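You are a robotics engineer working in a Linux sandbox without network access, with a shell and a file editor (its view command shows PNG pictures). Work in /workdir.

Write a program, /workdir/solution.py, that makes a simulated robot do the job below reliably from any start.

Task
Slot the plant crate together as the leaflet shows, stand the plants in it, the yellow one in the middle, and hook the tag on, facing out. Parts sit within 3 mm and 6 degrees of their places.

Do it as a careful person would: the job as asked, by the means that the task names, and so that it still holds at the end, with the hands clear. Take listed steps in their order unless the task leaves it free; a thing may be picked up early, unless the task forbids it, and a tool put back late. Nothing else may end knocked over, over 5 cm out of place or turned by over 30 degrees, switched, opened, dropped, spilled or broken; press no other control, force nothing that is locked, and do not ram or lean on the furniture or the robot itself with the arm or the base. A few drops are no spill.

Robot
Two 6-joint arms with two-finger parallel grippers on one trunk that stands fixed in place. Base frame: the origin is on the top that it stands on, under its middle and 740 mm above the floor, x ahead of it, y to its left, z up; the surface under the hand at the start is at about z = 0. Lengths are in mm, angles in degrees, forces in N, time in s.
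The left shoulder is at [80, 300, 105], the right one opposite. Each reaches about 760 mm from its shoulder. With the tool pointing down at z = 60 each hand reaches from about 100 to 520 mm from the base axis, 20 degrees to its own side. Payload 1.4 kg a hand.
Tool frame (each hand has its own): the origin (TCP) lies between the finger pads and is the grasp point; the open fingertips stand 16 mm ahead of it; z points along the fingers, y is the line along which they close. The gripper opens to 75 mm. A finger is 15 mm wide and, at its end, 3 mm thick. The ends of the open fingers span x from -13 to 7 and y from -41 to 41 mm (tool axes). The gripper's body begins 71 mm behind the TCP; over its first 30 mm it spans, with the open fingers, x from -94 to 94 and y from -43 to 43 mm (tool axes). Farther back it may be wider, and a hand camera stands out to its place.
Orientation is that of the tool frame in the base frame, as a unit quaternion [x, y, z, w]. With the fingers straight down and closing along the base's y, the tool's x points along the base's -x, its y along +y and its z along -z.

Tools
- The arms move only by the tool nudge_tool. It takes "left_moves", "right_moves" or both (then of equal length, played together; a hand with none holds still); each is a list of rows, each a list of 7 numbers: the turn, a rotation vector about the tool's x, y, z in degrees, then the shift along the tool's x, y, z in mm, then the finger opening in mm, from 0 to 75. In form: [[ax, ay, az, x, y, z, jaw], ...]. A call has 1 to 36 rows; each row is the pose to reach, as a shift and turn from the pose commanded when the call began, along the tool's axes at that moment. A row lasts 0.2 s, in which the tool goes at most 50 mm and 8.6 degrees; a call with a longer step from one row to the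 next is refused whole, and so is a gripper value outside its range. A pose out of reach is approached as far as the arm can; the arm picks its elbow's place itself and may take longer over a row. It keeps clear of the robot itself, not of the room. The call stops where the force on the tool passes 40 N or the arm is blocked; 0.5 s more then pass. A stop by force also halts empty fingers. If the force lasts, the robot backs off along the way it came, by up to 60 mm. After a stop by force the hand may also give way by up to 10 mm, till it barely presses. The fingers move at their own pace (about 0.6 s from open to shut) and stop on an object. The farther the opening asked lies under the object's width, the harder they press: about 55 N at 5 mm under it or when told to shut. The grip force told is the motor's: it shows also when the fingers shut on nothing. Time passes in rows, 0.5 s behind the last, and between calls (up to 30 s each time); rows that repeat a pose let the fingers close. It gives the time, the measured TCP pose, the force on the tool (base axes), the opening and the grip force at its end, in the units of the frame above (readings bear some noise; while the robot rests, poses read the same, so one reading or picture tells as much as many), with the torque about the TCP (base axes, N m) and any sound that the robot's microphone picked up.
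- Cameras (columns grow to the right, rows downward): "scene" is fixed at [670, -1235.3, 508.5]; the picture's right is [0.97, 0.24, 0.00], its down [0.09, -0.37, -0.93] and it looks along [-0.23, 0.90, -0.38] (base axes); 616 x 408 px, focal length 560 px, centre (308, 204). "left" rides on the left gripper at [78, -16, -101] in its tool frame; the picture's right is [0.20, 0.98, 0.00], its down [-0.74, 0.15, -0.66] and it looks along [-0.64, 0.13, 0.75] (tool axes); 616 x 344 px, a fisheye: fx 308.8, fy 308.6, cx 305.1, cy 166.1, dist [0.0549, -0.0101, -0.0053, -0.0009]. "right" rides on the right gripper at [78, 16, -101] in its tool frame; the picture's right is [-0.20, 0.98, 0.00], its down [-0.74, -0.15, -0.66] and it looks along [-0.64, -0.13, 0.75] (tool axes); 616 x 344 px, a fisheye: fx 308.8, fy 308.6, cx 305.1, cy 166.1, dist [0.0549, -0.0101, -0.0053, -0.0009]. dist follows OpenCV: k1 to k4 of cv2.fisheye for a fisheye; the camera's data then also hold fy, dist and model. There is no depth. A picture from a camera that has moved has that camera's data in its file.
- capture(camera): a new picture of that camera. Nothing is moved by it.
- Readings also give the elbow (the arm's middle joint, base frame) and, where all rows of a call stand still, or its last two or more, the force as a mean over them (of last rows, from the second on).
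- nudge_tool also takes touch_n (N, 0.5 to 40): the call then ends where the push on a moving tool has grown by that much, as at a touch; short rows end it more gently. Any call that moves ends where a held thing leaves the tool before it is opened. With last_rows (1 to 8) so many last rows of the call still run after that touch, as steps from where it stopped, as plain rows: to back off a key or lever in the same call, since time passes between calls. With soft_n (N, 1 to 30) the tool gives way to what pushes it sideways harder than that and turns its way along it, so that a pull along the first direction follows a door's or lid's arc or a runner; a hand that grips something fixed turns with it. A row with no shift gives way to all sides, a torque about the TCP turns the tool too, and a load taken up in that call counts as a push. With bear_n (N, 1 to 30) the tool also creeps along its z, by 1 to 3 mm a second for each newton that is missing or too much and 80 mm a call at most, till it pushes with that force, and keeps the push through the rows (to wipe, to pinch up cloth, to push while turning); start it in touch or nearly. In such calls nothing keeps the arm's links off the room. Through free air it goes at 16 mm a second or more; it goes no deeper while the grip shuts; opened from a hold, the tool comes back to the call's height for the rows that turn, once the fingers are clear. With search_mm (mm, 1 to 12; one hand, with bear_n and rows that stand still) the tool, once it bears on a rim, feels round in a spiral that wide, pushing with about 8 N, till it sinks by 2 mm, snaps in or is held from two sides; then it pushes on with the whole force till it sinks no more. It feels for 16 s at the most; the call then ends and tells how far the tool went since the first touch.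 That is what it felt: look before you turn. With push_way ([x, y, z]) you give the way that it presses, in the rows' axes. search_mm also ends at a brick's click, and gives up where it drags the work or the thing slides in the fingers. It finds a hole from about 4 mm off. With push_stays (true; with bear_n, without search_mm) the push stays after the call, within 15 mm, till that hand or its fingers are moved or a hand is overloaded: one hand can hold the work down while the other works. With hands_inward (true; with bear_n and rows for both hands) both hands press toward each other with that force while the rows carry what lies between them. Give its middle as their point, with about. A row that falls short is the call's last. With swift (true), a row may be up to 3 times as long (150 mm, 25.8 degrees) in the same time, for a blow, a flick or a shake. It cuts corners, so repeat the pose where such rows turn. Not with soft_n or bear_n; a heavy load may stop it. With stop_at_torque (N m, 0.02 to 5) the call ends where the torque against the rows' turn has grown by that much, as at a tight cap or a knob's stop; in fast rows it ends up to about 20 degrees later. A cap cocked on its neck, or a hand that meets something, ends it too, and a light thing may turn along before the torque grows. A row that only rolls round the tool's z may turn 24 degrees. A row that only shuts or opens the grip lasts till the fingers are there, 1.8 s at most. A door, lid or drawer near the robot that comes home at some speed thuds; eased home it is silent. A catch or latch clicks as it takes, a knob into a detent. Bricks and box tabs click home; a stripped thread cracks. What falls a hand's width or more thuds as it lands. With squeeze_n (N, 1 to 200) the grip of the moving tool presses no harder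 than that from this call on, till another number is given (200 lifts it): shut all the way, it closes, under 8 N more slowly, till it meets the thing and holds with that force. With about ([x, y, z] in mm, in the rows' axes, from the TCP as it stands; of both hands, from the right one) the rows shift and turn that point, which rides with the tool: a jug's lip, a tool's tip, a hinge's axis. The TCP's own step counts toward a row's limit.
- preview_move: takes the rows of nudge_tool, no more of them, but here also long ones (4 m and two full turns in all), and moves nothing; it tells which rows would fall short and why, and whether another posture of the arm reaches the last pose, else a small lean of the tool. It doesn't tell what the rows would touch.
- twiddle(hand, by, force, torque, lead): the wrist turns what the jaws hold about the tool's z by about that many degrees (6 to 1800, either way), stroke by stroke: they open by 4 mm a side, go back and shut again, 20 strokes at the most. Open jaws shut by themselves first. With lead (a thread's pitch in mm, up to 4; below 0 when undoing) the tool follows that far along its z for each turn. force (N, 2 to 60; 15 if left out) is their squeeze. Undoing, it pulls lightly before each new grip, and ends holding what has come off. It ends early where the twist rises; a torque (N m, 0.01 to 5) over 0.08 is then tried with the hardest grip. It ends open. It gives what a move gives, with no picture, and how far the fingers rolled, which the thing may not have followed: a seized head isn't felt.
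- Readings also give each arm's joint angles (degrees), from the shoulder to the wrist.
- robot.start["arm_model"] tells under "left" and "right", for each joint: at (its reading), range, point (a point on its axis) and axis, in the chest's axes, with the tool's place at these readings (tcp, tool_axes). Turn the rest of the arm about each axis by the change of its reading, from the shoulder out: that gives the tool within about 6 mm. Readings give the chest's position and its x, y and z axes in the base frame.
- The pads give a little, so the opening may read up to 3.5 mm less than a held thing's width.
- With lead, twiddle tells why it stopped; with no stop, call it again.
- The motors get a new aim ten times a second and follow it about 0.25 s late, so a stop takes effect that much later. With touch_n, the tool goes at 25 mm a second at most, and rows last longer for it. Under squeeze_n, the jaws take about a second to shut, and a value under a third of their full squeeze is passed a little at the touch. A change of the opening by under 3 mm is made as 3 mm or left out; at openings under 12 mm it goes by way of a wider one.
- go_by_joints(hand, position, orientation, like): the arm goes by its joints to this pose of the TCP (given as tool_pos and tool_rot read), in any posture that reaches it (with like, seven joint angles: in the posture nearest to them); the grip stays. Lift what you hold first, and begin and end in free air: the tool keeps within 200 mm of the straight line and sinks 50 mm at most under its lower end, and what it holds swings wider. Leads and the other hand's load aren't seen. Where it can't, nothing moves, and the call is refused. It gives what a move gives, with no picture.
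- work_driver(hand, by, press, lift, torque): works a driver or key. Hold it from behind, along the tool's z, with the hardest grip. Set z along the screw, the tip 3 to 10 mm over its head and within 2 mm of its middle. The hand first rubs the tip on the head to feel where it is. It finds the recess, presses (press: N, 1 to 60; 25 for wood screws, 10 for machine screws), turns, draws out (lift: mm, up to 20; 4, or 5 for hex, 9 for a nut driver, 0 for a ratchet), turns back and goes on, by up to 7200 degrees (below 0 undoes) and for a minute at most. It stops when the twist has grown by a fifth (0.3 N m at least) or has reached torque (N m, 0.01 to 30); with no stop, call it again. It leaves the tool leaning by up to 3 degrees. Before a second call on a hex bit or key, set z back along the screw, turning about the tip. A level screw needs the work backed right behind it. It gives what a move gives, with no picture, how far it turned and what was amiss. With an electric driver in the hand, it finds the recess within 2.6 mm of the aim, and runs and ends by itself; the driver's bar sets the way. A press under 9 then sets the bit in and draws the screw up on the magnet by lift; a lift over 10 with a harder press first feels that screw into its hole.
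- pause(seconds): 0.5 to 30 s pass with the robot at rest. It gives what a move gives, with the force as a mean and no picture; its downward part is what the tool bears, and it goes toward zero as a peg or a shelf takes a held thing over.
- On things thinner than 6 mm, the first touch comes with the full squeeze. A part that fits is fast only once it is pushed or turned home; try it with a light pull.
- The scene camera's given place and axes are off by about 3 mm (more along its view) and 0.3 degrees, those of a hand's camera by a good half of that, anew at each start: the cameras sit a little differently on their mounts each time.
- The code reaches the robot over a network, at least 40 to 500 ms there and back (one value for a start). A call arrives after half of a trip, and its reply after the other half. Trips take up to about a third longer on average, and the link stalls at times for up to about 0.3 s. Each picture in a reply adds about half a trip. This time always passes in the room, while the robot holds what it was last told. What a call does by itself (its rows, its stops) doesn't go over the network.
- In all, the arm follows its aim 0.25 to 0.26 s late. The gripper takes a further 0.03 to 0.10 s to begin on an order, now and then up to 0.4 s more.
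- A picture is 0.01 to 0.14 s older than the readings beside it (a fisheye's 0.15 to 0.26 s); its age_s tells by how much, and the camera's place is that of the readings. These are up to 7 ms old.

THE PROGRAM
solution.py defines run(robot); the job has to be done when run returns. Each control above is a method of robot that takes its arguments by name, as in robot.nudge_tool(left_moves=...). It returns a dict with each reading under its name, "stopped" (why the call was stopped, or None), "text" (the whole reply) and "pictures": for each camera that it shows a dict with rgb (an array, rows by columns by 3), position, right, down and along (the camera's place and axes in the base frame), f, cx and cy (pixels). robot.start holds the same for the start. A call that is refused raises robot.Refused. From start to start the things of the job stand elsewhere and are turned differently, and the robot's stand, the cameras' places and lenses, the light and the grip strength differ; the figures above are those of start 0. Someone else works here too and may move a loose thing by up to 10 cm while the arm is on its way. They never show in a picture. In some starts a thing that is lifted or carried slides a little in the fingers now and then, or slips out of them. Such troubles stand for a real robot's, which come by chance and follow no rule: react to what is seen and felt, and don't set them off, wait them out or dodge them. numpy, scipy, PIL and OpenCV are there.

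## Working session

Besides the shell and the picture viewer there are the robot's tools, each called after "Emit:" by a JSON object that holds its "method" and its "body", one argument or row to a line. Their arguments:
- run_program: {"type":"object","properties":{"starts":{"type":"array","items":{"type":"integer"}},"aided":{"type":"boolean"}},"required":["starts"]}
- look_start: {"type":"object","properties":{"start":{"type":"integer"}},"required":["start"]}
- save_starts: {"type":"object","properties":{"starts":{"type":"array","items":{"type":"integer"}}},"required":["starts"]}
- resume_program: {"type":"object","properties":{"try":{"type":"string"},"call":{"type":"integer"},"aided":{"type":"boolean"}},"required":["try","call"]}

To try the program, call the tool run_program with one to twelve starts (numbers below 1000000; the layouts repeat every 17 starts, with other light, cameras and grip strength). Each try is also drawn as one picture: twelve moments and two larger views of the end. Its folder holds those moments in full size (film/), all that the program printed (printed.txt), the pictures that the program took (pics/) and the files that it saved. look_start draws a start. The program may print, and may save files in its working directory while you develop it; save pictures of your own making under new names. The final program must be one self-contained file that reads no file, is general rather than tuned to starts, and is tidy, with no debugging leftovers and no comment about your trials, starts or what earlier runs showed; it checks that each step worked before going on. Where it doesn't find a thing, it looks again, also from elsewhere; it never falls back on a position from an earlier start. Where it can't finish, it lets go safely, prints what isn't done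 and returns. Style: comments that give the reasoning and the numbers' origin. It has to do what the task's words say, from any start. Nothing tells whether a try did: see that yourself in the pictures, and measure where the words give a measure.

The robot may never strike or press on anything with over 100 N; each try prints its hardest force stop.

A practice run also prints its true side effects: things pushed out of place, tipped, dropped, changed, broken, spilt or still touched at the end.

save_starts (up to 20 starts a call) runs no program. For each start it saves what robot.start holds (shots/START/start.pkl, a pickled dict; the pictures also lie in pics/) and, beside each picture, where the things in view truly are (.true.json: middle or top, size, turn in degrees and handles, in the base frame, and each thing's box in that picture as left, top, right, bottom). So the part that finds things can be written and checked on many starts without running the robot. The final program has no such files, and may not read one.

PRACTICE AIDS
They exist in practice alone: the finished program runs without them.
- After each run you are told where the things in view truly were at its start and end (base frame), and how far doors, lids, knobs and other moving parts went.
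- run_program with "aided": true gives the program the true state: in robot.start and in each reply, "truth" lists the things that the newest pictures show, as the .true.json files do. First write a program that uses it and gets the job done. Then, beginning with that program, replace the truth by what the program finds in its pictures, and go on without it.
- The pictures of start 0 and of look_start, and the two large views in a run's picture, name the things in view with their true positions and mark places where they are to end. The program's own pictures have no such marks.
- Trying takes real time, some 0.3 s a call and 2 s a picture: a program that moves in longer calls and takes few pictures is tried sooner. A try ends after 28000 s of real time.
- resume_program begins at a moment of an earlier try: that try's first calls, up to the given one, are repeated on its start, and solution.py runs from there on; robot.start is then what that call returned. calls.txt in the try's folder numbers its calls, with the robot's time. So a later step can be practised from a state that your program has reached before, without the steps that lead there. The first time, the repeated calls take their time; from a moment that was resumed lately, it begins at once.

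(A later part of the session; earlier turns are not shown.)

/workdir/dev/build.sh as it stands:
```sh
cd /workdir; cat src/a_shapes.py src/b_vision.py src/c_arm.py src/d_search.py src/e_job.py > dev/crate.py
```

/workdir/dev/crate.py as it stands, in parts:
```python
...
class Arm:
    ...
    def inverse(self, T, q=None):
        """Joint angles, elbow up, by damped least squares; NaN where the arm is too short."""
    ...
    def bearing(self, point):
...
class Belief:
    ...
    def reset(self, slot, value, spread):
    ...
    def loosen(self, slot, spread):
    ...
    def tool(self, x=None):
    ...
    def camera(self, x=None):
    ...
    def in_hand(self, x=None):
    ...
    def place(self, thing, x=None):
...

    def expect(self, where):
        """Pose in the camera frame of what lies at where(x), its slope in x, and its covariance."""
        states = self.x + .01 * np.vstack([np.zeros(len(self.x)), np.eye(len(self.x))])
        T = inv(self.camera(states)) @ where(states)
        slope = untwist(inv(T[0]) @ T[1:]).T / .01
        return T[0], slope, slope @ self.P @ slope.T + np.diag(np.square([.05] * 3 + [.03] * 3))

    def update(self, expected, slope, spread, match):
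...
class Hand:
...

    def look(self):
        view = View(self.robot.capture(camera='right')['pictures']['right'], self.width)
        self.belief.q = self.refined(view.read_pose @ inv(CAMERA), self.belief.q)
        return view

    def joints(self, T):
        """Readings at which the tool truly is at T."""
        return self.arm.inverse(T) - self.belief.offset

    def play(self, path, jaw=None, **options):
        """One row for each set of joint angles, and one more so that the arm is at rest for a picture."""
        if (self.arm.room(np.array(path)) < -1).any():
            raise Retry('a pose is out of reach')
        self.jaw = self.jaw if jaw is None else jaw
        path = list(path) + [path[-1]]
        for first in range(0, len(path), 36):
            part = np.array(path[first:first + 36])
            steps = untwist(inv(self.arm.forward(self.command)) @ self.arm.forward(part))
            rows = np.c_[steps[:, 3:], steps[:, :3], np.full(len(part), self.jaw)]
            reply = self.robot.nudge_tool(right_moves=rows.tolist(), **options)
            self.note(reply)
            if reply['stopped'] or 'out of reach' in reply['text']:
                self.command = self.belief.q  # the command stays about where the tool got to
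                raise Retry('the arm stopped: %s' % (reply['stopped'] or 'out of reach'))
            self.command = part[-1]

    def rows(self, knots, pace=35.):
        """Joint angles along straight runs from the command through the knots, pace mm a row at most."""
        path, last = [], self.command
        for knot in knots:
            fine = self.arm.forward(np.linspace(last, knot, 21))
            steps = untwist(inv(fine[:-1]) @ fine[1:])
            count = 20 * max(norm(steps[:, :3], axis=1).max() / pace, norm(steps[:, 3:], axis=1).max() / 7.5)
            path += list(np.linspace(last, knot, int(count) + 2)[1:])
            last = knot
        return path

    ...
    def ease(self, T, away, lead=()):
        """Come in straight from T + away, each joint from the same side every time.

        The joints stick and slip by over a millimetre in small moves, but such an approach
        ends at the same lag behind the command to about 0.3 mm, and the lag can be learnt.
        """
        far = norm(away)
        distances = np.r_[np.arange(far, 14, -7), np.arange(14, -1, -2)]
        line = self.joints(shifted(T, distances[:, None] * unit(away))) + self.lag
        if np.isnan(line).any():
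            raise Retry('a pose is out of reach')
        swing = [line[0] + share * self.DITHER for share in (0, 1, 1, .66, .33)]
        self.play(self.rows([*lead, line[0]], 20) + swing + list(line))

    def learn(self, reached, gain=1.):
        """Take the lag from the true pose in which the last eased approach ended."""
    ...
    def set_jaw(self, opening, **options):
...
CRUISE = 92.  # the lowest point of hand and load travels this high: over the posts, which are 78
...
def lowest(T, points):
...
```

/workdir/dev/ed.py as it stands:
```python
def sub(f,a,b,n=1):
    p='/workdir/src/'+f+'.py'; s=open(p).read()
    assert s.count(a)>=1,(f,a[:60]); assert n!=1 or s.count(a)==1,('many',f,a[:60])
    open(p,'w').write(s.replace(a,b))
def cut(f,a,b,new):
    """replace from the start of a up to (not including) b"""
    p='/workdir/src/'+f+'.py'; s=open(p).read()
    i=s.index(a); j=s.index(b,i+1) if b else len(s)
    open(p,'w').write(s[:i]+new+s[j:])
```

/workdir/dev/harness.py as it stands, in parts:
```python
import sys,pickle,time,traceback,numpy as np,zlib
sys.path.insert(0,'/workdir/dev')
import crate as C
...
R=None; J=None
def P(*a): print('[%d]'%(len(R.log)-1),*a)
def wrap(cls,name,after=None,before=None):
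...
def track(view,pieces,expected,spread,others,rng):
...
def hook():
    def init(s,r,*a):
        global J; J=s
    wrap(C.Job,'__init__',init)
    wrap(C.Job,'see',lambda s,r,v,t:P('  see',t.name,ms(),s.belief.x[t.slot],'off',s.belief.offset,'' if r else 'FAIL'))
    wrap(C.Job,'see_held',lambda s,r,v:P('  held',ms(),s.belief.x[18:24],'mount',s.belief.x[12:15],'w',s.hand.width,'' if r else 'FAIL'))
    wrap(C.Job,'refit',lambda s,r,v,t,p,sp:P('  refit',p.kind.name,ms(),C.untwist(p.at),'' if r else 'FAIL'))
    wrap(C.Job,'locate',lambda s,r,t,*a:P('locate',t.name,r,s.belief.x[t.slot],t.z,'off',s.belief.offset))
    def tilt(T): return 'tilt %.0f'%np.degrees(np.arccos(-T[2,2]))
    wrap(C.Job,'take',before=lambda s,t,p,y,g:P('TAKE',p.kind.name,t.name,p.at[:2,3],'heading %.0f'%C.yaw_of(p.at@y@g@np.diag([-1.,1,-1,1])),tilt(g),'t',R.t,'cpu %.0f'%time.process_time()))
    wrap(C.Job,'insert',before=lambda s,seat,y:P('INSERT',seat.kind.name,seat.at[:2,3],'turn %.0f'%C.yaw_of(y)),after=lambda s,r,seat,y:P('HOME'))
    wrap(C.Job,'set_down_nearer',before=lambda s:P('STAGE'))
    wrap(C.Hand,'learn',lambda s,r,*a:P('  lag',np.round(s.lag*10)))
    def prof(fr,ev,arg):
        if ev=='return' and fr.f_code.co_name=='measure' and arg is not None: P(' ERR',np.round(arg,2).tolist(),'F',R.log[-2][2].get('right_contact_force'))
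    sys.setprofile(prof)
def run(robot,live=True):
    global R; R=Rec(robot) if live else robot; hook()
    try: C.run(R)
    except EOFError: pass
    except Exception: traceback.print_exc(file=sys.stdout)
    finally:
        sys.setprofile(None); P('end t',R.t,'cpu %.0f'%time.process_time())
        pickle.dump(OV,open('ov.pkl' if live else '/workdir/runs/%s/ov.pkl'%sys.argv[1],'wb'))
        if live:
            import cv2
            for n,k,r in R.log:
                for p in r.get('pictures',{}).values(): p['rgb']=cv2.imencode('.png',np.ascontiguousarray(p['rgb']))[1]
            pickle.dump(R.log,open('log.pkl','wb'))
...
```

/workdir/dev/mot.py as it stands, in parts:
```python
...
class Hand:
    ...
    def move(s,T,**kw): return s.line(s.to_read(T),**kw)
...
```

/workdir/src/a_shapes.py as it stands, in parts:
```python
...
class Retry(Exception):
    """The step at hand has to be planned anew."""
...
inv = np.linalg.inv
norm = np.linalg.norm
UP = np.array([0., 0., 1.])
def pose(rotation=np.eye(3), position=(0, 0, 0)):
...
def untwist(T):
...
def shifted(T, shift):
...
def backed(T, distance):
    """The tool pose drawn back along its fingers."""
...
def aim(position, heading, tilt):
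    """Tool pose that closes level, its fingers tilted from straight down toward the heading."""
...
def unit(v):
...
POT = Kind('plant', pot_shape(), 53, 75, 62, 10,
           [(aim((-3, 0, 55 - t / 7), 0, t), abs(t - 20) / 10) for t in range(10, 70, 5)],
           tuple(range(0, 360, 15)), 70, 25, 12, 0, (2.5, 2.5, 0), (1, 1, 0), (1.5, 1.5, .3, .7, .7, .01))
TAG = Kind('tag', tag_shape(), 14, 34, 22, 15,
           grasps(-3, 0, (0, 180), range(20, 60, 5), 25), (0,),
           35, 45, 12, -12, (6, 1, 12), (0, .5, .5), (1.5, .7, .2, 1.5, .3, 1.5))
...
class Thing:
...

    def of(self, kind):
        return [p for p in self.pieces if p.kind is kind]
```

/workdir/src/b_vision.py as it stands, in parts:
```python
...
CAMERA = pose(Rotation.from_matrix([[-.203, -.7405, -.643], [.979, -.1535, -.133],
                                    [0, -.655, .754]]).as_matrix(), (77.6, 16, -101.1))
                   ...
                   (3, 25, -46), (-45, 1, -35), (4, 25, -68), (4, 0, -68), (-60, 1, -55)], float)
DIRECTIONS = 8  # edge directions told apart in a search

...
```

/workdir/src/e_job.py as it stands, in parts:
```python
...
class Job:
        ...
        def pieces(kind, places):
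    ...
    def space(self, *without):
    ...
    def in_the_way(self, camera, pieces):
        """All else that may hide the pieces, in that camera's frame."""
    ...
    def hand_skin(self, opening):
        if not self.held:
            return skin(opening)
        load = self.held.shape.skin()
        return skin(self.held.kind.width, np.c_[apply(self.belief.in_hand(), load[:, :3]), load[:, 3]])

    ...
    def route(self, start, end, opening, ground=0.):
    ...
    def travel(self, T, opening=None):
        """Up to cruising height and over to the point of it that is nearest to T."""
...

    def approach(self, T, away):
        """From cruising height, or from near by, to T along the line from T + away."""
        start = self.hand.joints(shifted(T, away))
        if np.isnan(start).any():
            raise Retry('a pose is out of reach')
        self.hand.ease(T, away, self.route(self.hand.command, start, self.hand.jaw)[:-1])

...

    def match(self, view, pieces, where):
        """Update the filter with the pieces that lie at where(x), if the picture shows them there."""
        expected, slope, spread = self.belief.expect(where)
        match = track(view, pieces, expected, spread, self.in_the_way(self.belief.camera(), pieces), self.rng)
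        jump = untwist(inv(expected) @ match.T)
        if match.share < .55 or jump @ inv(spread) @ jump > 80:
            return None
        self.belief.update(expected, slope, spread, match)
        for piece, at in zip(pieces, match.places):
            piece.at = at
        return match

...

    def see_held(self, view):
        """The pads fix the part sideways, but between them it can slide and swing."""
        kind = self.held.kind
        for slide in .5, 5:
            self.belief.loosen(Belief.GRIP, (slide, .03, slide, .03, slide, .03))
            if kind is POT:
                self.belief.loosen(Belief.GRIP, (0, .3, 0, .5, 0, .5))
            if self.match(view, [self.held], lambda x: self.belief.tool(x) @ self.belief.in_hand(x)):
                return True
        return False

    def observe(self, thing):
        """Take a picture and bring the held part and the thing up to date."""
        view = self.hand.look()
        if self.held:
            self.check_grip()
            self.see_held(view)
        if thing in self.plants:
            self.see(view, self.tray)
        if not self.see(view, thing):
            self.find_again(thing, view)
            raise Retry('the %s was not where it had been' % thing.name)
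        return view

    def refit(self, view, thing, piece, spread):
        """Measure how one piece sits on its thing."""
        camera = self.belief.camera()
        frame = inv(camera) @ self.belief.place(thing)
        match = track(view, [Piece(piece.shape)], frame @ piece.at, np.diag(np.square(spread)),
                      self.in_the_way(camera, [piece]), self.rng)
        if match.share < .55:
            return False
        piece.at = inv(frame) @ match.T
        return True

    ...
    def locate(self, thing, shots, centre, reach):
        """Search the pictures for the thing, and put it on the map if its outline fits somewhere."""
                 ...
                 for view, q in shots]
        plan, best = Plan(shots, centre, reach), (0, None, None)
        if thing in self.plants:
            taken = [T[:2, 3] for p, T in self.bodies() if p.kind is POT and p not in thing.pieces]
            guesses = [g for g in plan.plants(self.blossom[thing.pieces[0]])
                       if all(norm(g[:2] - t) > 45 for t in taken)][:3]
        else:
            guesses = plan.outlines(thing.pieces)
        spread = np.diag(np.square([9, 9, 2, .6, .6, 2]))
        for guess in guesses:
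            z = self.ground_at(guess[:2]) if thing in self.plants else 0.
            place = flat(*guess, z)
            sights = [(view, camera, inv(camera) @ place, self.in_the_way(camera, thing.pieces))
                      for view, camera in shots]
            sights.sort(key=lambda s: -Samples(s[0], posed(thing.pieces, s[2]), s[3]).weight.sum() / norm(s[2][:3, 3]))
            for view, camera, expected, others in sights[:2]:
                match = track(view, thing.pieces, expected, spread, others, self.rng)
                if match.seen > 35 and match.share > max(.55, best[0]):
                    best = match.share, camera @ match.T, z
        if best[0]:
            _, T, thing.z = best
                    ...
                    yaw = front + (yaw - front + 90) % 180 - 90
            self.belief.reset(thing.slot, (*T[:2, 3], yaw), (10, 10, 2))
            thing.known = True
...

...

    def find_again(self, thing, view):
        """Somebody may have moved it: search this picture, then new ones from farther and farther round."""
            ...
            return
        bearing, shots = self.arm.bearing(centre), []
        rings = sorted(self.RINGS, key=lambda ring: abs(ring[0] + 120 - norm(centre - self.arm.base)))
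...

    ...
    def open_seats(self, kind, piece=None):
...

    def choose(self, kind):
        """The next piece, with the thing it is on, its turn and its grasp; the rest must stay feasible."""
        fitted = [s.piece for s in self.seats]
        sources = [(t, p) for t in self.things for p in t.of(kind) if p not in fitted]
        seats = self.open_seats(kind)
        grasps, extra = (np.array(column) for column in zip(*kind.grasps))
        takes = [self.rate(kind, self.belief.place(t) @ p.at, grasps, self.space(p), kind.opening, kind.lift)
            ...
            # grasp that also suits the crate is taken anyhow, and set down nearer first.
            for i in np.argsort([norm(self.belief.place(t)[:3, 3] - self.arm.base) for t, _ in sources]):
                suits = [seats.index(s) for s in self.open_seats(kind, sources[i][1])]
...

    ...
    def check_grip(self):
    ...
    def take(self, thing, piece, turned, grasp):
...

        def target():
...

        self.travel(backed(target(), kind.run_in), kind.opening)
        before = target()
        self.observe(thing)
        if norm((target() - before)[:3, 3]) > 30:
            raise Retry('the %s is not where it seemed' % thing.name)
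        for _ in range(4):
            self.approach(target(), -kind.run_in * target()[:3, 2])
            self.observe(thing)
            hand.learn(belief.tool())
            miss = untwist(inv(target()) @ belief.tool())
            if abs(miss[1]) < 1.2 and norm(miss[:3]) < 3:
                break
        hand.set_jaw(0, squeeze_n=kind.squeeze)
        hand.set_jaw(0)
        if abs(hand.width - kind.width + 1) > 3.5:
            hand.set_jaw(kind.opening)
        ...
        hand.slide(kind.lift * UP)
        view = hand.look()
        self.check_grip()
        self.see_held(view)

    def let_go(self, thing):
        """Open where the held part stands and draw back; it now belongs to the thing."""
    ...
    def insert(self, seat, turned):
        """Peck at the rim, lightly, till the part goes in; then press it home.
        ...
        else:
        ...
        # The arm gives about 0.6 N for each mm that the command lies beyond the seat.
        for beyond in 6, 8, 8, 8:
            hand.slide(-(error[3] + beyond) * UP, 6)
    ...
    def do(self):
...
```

View /workdir/runs/010_start0/film.png

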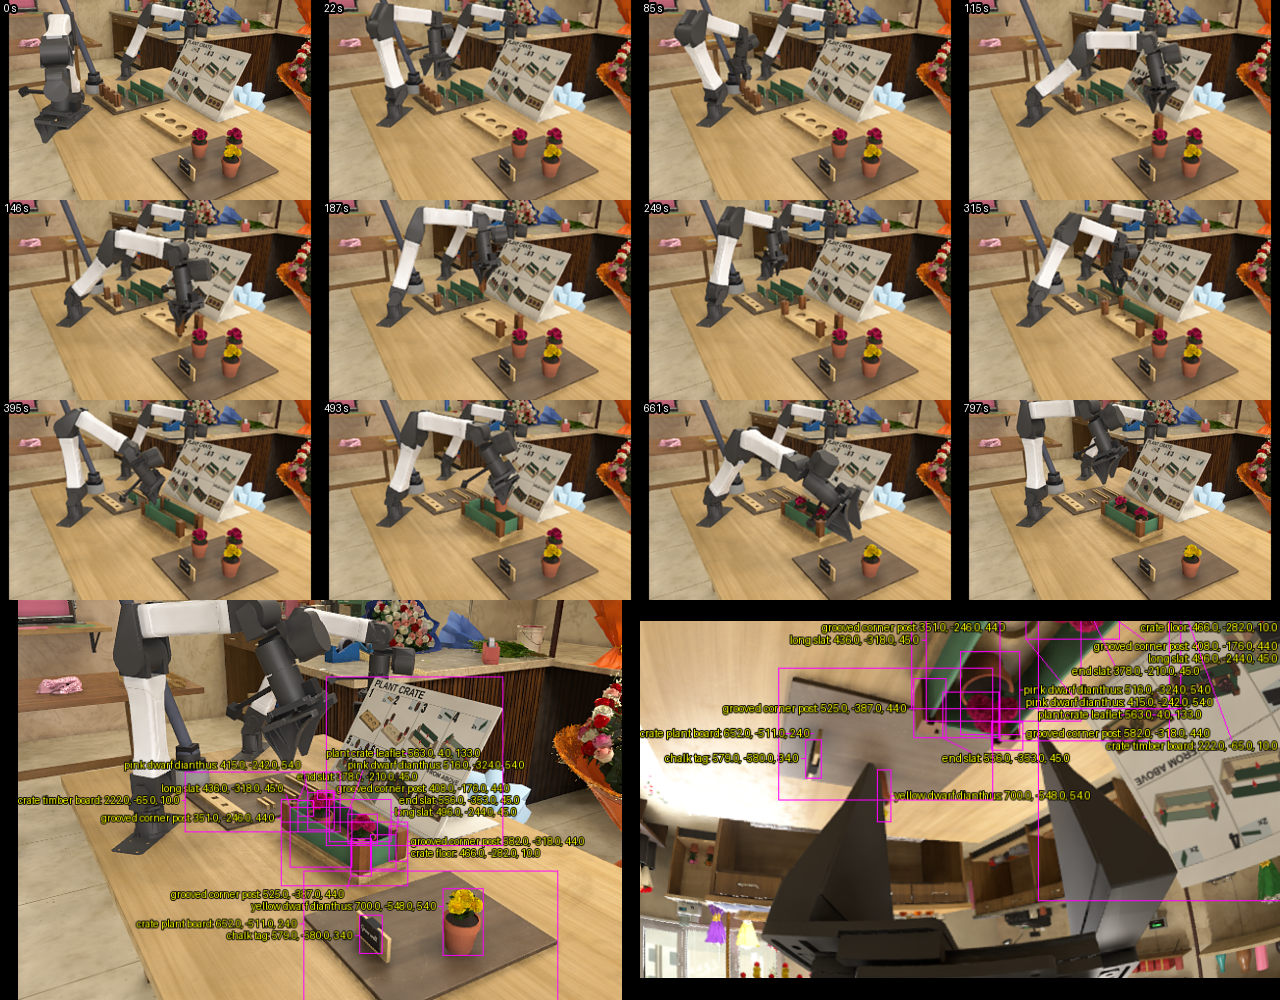

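```bash
cd /workdir && sed -n '/^\[235\] TAKE/,/^\[326\]/p' runs/010_start0/printed.txt | grep -v -E "lag|ERR|crate floor" | cut -c1-125; python3 dev/ov.py 010_start0 a.png 1.1 2 238 242 248 268 272 316 319 328
```

```text
[235] TAKE plant other pink plant [0. 0.] heading -30 tilt 25 t 454.3 cpu 120
[238]   see plant board n238 0.91 d6 [ 649.9 -520.9  -47.1] off [ 0.1  0.1 -0.2  0.5  2.2 -1.3] 
[238]   see other pink plant n84 0.88 d7 [ 602.4 -481.2   -0.2] off [ 0.3 -0.  -0.1  0.5  2.2 -1.3] 
Trying again: a pose is out of reach
[238] TAKE plant other pink plant [0. 0.] heading -30 tilt 30 t 462.3 cpu 124
[240]   see plant board n271 0.89 d1 [ 650.6 -518.7  -46.8] off [ 0.4 -0.   0.1  0.6  2.2 -1.4] 
[240]   see other pink plant n96 0.94 d1 [ 602.4 -480.5   -0.3] off [ 0.4 -0.   0.   0.5  2.1 -1.4] 
[242]   see plant board n276 0.82 d1 [ 651.1 -518.9  -46.8] off [ 0.4  0.   0.   0.6  2.2 -1.5] 
[242]   see other pink plant n106 0.91 d1 [ 602.6 -480.4   -0.4] off [ 0.4  0.   0.   0.6  2.1 -1.5] 
[244]   see plant board n261 0.83 d1 [ 651.3 -519.3  -46.7] off [ 0.5  0.   0.1  0.6  2.2 -1.5] 
[244]   see other pink plant n106 0.86 d0 [ 602.6 -480.3   -0.4] off [ 0.4  0.   0.   0.6  2.2 -1.5] 
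[248]   held n92 0.80 d3 [-1.7 -0.3  0.1  0.2  1.1 -0.1] mount [ 0.6 -1.8 -3.4] w 50.8 
[248] INSERT plant [66.  0.] turn 60
[251]   held n92 0.73 d1 [-1.8 -0.3  0.9  0.3  1.9 -0.1] mount [ 0.6 -1.8 -3.5] w 50.8 
[253]   held n92 0.74 d0 [-2.  -0.4  1.   0.2  2.2 -0. ] mount [ 0.6 -1.8 -3.5] w 50.8 
[255]   held n63 0.66 d0 [-1.9 -0.4  0.9  0.2  2.2 -0. ] mount [ 0.6 -1.8 -3.5] w 50.8 
[257]   held n27 0.56 d0 [-2.1 -0.3  0.7  0.3  2.3 -0.1] mount [ 0.6 -1.8 -3.5] w 50.8 
[259]   held n4 0.00 d0 [-2.1 -0.3  0.7  0.3  2.3 -0.1] mount [ 0.6 -1.8 -3.5] w 50.8 FAIL
[259] HOME
[263]   refit plant n38 0.67 d2 [66.5  0.7  7.4  0.3 -0.5 59.9] 
[263] TAKE plant pink plant [0. 0.] heading 15 tilt 50 t 518.3 cpu 134
[265]   see plant board n43 0.87 d1 [ 651.6 -519.2  -46.6] off [ 0.4 -0.  -0.   0.7  2.2 -1.4] 
[265]   see pink plant n102 0.84 d6 [ 710.1 -447.8   -0. ] off [ 0.4  0.  -0.   0.6  2.2 -1.4] 
Trying again: a pose is out of reach
[265] TAKE plant pink plant [0. 0.] heading -15 tilt 50 t 525.5 cpu 136
[267]   see plant board n125 0.68 d1 [ 651.3 -519.7  -46.5] off [ 0.3 -0.1  0.1  0.6  2.3 -1.3] 
[267]   see pink plant n69 0.85 d2 [ 710.8 -448.    -0.1] off [ 0.3  0.1  0.1  0.5  2.5 -1.4] 
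[269]   see plant board n35 0.57 d0 [ 651.1 -519.6  -46.5] off [ 0.3  0.1  0.1  0.5  2.5 -1.4] 
[269]   see pink plant n114 0.85 d1 [ 710.6 -448.2   -0.1] off [ 0.3  0.2  0.   0.4  2.4 -1.4] 
[272]   see plant board n44 0.62 d0 [ 651.4 -518.9  -46.5] off [ 0.3  0.2  0.   0.4  2.5 -1.3] 
[272]   see pink plant n112 0.92 d0 [ 710.7 -448.2   -0.1] off [ 0.3  0.2  0.   0.4  2.5 -1.3] 
[275]   see plant board n32 0.55 d0 [ 651.3 -518.9  -46.5] off [ 0.3  0.2  0.   0.4  2.4 -1.3] 
[275]   see pink plant n106 0.88 d0 [ 710.8 -448.4   -0.2] off [ 0.3  0.2  0.   0.4  2.4 -1.3] 
[277]   see plant board n41 0.58 d0 [ 651.4 -518.6  -46.5] off [ 0.3  0.2  0.   0.4  2.5 -1.3] 
[277]   see pink plant n114 0.90 d0 [ 710.8 -448.2   -0.2] off [ 0.3  0.2  0.   0.4  2.5 -1.3] 
[281]   held n89 0.65 d4 [-4.5 -0.2  1.6  0.1 -0.9 -0.1] mount [ 0.5 -1.9 -3.6] w 51.1 
[281] STAGE
[284]   held n83 0.62 d1 [-4.4 -0.4  1.2  0.  -0.8  0.1] mount [ 0.5 -1.9 -3.6] w 51.1 
[284]   see plant board n194 0.94 d2 [ 651.8 -518.8  -46.4] off [ 0.3 -0.3  0.2  0.4  2.4 -0.9] 
[288] TAKE plant pink plant [0. 0.] heading 0 tilt 10 t 599.9 cpu 148
[291]   see plant board n162 0.91 d4 [ 651.4 -518.1  -46.7] off [ 0.2 -0.   0.2 -0.1  2.1 -1.4] 
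[291]   see pink plant n70 0.72 d0 [ 472.9 -450.2    0. ] off [ 0.2  0.   0.   0.   2.1 -1.4] 
[293]   see plant board n58 0.87 d0 [ 651.4 -518.1  -46.8] off [ 0.2  0.   0.1  0.   2.  -1.5] 
[293]   see pink plant n100 0.76 d0 [ 472.6 -450.1    0.1] off [ 0.2  0.   0.   0.1  2.  -1.5] 
[297]   held n85 0.74 d1 [ 0.1 -0.1 -2.3  0.2  0.7  0. ] mount [ 0.5 -1.9 -3.6] w 50.8 
[297] INSERT plant [-66.   0.] turn 105
[300]   held n69 0.76 d0 [ 0.2 -0.2 -2.3  0.3  0.9  0. ] mount [ 0.5 -1.9 -3.6] w 50.8 
[302]   held n72 0.73 d0 [ 0.1 -0.1 -2.3  0.5  1.   0.1] mount [ 0.5 -1.9 -3.7] w 50.8 
[304]   held n76 0.73 d0 [-0.  -0.  -2.2  0.4  0.9  0.1] mount [ 0.5 -1.9 -3.7] w 50.8 
[306]   held n59 0.78 d0 [ 0.1 -0.  -2.2  0.3  1.   0.1] mount [ 0.5 -1.8 -3.7] w 50.8 
[308]   held n36 0.56 d1 [-0.3  0.  -2.4  0.2  1.1  0.1] mount [ 0.5 -1.8 -3.7] w 50.8 
[308] HOME
[312]   refit plant n40 0.76 d0 [-66.2  -0.3   8.    0.1  -0.2 104.7] 
[312] TAKE plant yellow plant [0. 0.] heading -15 tilt 60 t 653.6 cpu 162
[314]   see plant board n2 0.00 d0 [ 651.7 -518.3  -46.9] off [ 0.4 -0.1 -0.1  0.3  2.6 -1.2] FAIL
[314]   see yellow plant n26 0.74 d2 [ 713.9 -560.8   -0.1] off [ 0.3 -0.1  0.   0.4  2.7 -1.3] 
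[316]   see plant board n55 0.73 d24 [ 652.3 -518.5  -46.8] off [ 0.2  1.3  0.   0.2  2.6 -0.3] 
[316]   see yellow plant n113 0.35 d24 [ 712.7 -560.9   -0.2] off [ 0.2  1.3  0.   0.2  2.6 -0.3] FAIL
[316]   see plant board n55 0.73 d0 [ 652.3 -518.5  -46.8] off [ 0.2  1.3 -0.   0.1  2.6 -0.2] 
[316] locate yellow plant True [ 699.7 -553.6   -0. ] 8.0 off [ 0.2  1.3 -0.   0.1  2.6 -0.2]
Trying again: the yellow plant was not where it had been
[316] TAKE plant yellow plant [0. 0.] heading -15 tilt 60 t 668.0 cpu 166
[319]   see plant board n50 0.02 d0 [ 652.3 -518.5  -46.8] off [ 0.2  1.3 -0.   0.1  2.6 -0.2] FAIL
[319]   see yellow plant n74 0.48 d10 [ 699.7 -553.6   -0. ] off [ 0.2  1.3 -0.   0.1  2.6 -0.2] FAIL
[319]   see plant board n50 0.02 d0 [ 652.3 -518.5  -46.8] off [ 0.2  1.3 -0.   0.1  2.6 -0.2] FAIL
[319] locate plant board True [ 743.5 -690.5  130.8] 0.0 off [ 0.2  1.3 -0.   0.1  2.6 -0.2]
[319] locate yellow plant False [ 699.7 -553.6   -0. ] 8.0 off [ 0.2  1.3 -0.   0.1  2.6 -0.2]
[326] locate yellow plant True [ 683.4 -554.4    0.1] 0.0 off [ 0.2  1.3 -0.   0.1  2.6 -0.2]
```

View /workdir/v/a.png

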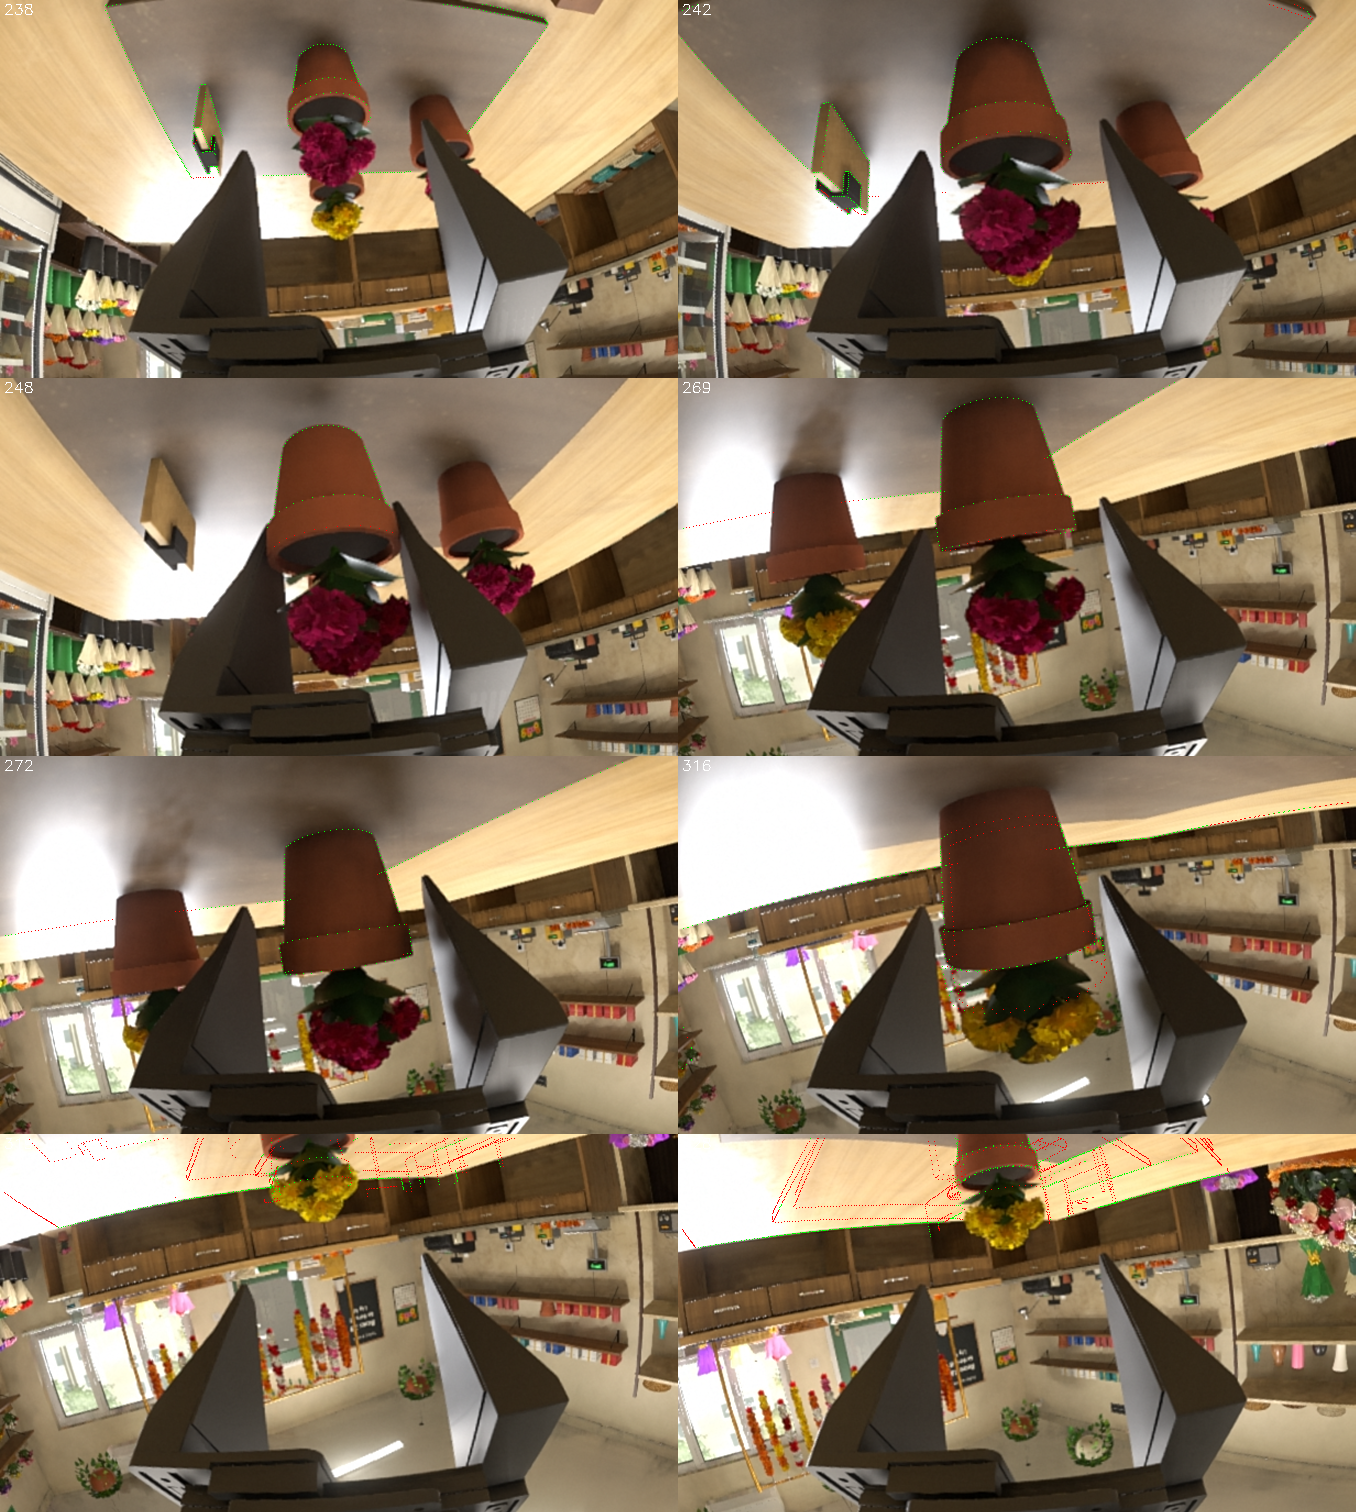

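```bash
cd /workdir && cat > dev/stat.py <<'E'
import sys,re,collections,numpy as np
D=collections.defaultdict(list)
for d in sys.argv[1:]:
    kind=''
    for l in open(d+'/printed.txt'):
        m=re.match(r'\[(\d+)\] (TAKE|INSERT) (\w+)',l)
        if m: kind=m[2][0]+m[3]
        m=re.match(r'\[(\d+)\]\s+(see [a-z ]+|held|refit [a-z ]+) n(\d+) ([\d.]+) d(\d+)',l)
        if m: D[(m[2].replace('other ','').replace('pink ','').replace('yellow ',''),kind)].append((int(m[3]),float(m[4]),int(m[5]),'FAIL' in l))
for k,v in sorted(D.items()):
    v=np.array(v); ok=v[v[:,3]==0]
    print('%-32s'%(' '.join(k)),len(v),'fail',int(v[:,3].sum()),*(['seen',np.percentile(ok[:,0],[0,10,50]).round(),'share',np.percentile(ok[:,1],[0,10,50]).round(2),'d',np.percentile(ok[:,2],[50,90,100]).round()] if len(ok) else []))
E
mv dev/stat.py dev/stats.py; python3 dev/stats.py runs/010_start0
```

```text
held Iend                        11 fail 2 seen [51. 52. 63.] share [0.73 0.75 0.81] d [0. 0. 0.]
held Ilong                       11 fail 0 seen [ 8.  8. 68.] share [0.58 0.61 0.91] d [0. 0. 0.]
held Iplant                      10 fail 1 seen [27. 34. 69.] share [0.56 0.56 0.73] d [0. 1. 1.]
held Ipost                       20 fail 0 seen [48. 54. 87.] share [0.76 0.8  0.84] d [0. 0. 6.]
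held Tend                        2 fail 0 seen [61. 62. 66.] share [0.8  0.8  0.82] d [2. 2. 2.]
held Tlong                       2 fail 0 seen [69. 69. 70.] share [0.84 0.85 0.87] d [0. 0. 0.]
held Tplant                      4 fail 0 seen [83. 84. 87.] share [0.62 0.63 0.7 ] d [2. 4. 4.]
held Tpost                       4 fail 0 seen [60. 62. 84.] share [0.76 0.78 0.84] d [1. 2. 3.]
refit end slat Iend              2 fail 0 seen [21. 22. 24.] share [0.81 0.81 0.81] d [0. 0. 0.]
refit long slat Ilong            2 fail 0 seen [40. 44. 62.] share [0.84 0.84 0.84] d [0. 0. 0.]
refit plant Iplant               2 fail 0 seen [38. 38. 39.] share [0.67 0.68 0.72] d [1. 2. 2.]
refit post Ipost                 4 fail 0 seen [65. 71. 94.] share [0.93 0.93 0.94] d [0. 0. 0.]
see crate floor Iend             13 fail 0 seen [123. 244. 400.] share [0.89 0.9  0.93] d [1. 2. 3.]
see crate floor Ilong            13 fail 0 seen [350. 362. 431.] share [0.93 0.95 0.97] d [0. 2. 4.]
see crate floor Iplant           12 fail 0 seen [189. 287. 463.] share [0.8  0.83 0.87] d [1. 2. 4.]
see crate floor Ipost            24 fail 0 seen [ 41.  92. 267.] share [0.87 0.9  0.92] d [0. 3. 4.]
see plant Tplant                 21 fail 6 seen [ 26.  50. 100.] share [0.59 0.65 0.85] d [1. 5. 7.]
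see plant board Tplant           28 fail 13 seen [32. 37. 58.] share [0.55 0.57 0.82] d [ 1.  5. 24.]
see timber board Tend            4 fail 0 seen [220. 236. 280.] share [0.8  0.82 0.9 ] d [2. 3. 4.]
see timber board Tlong           6 fail 0 seen [516. 518. 530.] share [0.9  0.9  0.93] d [1. 4. 5.]
see timber board Tpost           8 fail 0 seen [234. 272. 439.] share [0.87 0.88 0.91] d [ 2.  9. 14.]
```

```bash
cd /workdir && python3 - <<'E'
import sys; sys.path.insert(0,'/workdir/dev')
from ed import *
A,B,Cc,D,E='a_shapes','b_vision','c_arm','d_search','e_job'
sub(A,'''    def of(self, kind):
        return [p for p in self.pieces if p.kind is kind]
''','''    def of(self, kind):
        return [p for p in self.pieces if p.kind is kind]

    @property
    def ample(self):
        """So many edge samples tell the thing from a chance match."""
        return 50 if self.pieces[0].kind else 100
''')
cut(E,"    def match(self, view","    def see_held",'''    def match(self, view, pieces, where, least):
        """Update the filter with the pieces that lie at where(x), if the picture shows them there."""
        expected, slope, spread = self.belief.expect(where)
        match = track(view, pieces, expected, spread, self.in_the_way(self.belief.camera(), pieces), self.rng)
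        jump = untwist(inv(expected) @ match.T)
        if match.seen < least or match.share < .58 or jump @ inv(spread) @ jump > 35:
            return False
        self.belief.update(expected, slope, spread, match)
        for piece, at in zip(pieces, match.places):
            piece.at = at
        return True

    def see(self, view, thing, least=None):
        self.belief.loosen(thing.slot, (.5, .5, .15))  # a loose thing creeps when it is touched
        return self.match(view, thing.pieces, lambda x: self.belief.place(thing, x), least or thing.ample)

''')
sub(E,"lambda x: self.belief.tool(x) @ self.belief.in_hand(x)):","lambda x: self.belief.tool(x) @ self.belief.in_hand(x), 25):")
cut(E,"    def observe(self, thing):","    def refit(",'''    def look(self):
        view = self.hand.look()
        if self.held:
            self.check_grip()
            self.see_held(view)
        return view

    def look_at(self, point):
        """A picture that has the point just over the fingertips, taken from well above the work."""
        ways = np.array(list(itertools.product(range(0, 45, 5), range(230, 500, 30))))
        poses = np.array([aim(point, self.arm.bearing(point), tilt) @ pose(position=-far * SIGHT - CAMERA[:3, 3])
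                          for tilt, far in ways])
        opening = self.hand.jaw if self.held else 75
        points = self.hand_skin(opening)
        cost = (self.space().cost(poses, points, self.belief.offset) + ways @ (.1, .1)
                + np.maximum(CRUISE + 25 - lowest(poses, points), 0))
        self.travel(poses[cost.argmin()], opening)
        return self.look()

    def observe(self, thing):
        """Take a picture and bring the held part and the thing up to date."""
        view = self.look()
        # Where the thing is known closely, a corner of it will do.
        if not self.see(view, thing, 25 if self.belief.doubt(thing) < 3 else None):
            self.find_again(thing)
            raise Retry('the %s was not where it had been' % thing.name)
        return view

    def inspect(self, thing, piece):
        """Look over the plant board: the hand leans too far for that when it reaches in."""
        view = self.look_at((self.belief.place(thing) @ piece.at)[:3, 3] * (1, 1, 0) + 35 * UP)
        for other in self.tray, *self.plants:
            if other.pieces and not self.see(view, other) and other is thing:
                self.find_again(thing)

''')
sub(E,"if match.seen > 35 and match.share > max(.55, best[0]):","if match.seen > thing.ample and match.share > max(.6, best[0]):")
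sub(E,"spread = np.diag(np.square([9, 9, 2, .6, .6, 2]))","spread = np.diag(np.square([12, 12, 2, .6, .6, 2]))")
sub(E,"self.belief.reset(thing.slot, (*T[:2, 3], yaw), (10, 10, 2))","# A degree of doubt in the camera's pitch is 3 % of the distance at this low angle.\n            doubt = .03 * norm(T[:3, 3] - self.arm.base)\n            self.belief.reset(thing.slot, (*T[:2, 3], yaw), (doubt, doubt, 2))")
cut(E,"    def find_again(","        bearing, shots =",'''    def find_again(self, thing):
        """Somebody may have moved it: look from above, then from farther and farther round."""
        centre = self.belief.place(thing)[:3, 3]
        view = self.look_at(centre + 30 * UP)
        self.belief.loosen(thing.slot, (6, 6, 2))
        if self.see(view, thing):
            return
        if self.locate(thing, [(view, self.belief.q)], centre, 320) and self.see(view, thing):
            return
''')
sub(E,'''    def choose(self, kind):
        """The next piece, with the thing it is on, its turn and its grasp; the rest must stay feasible."""
        fitted = [s.piece for s in self.seats]
        sources = [(t, p) for t in self.things for p in t.of(kind) if p not in fitted]
        seats = self.open_seats(kind)
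''','''    def sources(self, kind):
        """The pieces still to be fitted, each with the thing it is on, nearest first."""
        fitted = [s.piece for s in self.seats]
        return sorted(((t, p) for t in self.things for p in t.of(kind) if p not in fitted),
                      key=lambda s: norm((self.belief.place(s[0]) @ s[1].at)[:3, 3] - self.arm.base))

    def choose(self, kind):
        """The next piece, with the thing it is on, its turn and its grasp; the rest must stay feasible."""
        sources, seats = self.sources(kind), self.open_seats(kind)
''')
sub(E,"for i in np.argsort([norm(self.belief.place(t)[:3, 3] - self.arm.base) for t, _ in sources]):","for i in range(len(sources)):")
cut(E,"        self.travel(backed(target(), kind.run_in), kind.opening)","        hand.set_jaw(0, squeeze_n",'''        self.travel(backed(target(), kind.run_in), kind.opening)
        if kind in (POT, TAG):
            self.move(backed(target(), kind.run_in))
        before = target()
        self.observe(thing)
        if norm((target() - before)[:3, 3]) > 30:
            raise Retry('the %s is not where it seemed' % thing.name)
        for _ in range(4):
            self.approach(target(), -kind.run_in * target()[:3, 2])
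            self.observe(thing)
            hand.learn(belief.tool())
            miss = untwist(inv(target()) @ belief.tool())
            if abs(miss[1]) < (2.5 if kind is POT else 1.2) and norm(miss[:3]) < 3.5:
                break
''')
sub(E,'''    def approach(self, T, away):''','''    def move(self, T):
        self.hand.play(self.hand.rows(self.route(self.hand.command, self.hand.joints(T), self.hand.jaw), 20))

    def approach(self, T, away):''')
sub(E,'''        start = self.hand.joints(shifted(T, away))
        if np.isnan(start).any():
            raise Retry('a pose is out of reach')
''','''        start = self.hand.joints(shifted(T, away))
''')
sub(Cc,'''        return self.arm.inverse(T) - self.belief.offset
''','''        q = self.arm.inverse(T) - self.belief.offset
        if np.isnan(q).any():
            raise Retry('a pose is out of reach')
        return q
''')
sub(Cc,'''        if np.isnan(line).any():
            raise Retry('a pose is out of reach')
''','')
sub(Cc,'''    def expect(self, where):''','''    def doubt(self, thing):
        return np.sqrt(np.diag(self.P)[thing.slot][:2].max())

    def expect(self, where):''')
sub(B,"DIRECTIONS = 8 ","SIGHT = unit(np.array([-.45, -.05, .89]))  # from the camera past the fingertips, in tool axes\nDIRECTIONS = 8 ")
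sub(E,'''        view = hand.look()
        self.check_grip()
        self.see_held(view)

    def let_go''','''        self.look()

    def let_go''')
sub(E,'''        view = self.hand.look()
        self.check_grip()
        self.see_held(view)
        self.see(view, self.tray)
''','''        self.see(self.look(), self.tray)
''')
sub(E,'''                    if not self.held:
                        self.take''','''                    if not self.held:
                        if kind in (POT, TAG):
                            self.inspect(*self.sources(kind)[0])
                        self.take''')
sub(E,"        for beyond in 6, 8, 8, 8:","        for beyond in 3, 8, 8, 8:")
s=open('dev/harness.py').read()
s=s.replace("lambda s,r,v,t:P('  see'","lambda s,r,v,t,*a:P('  see'")
s=s.replace("    sys.setprofile(prof)","""        if ev=='return' and fr.f_code.co_name=='take' and 'miss' in fr.f_locals: P(' miss',fr.f_locals['miss'],'w',J.hand.width)
    sys.setprofile(prof)""")
s=s.replace("    wrap(C.Job,'set_down_nearer'","    wrap(C.Job,'find_again',before=lambda s,t:P('FIND',t.name))\n    wrap(C.Job,'set_down_nearer'")
# keep the tool's output short: the detail goes to a file
s=s.replace("def P(*a): print('[%d]'%(len(R.log)-1),*a)","OUT=sys.stdout\ndef P(*a): print('[%d]'%(len(R.log)-1),*a,file=OUT,flush=True)\ndef say(*a):\n    P('SAY',*a)\n    if OUT is not sys.stdout: print(*a)\nC.print=say")
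s=s.replace("global R; R=","global R,OUT\n    if live: OUT=open('detail.txt','w')\n    R=")
s=s.replace("traceback.print_exc(file=sys.stdout)","say(traceback.format_exc())")
open('dev/harness.py','w').write(s)
E
sed -i "s#/printed.txt#/detail.txt#" dev/stats.py; sh dev/build.sh; python3 -c "
import sys; sys.path.insert(0,'dev'); import harness"
```

```text
(no output)
```

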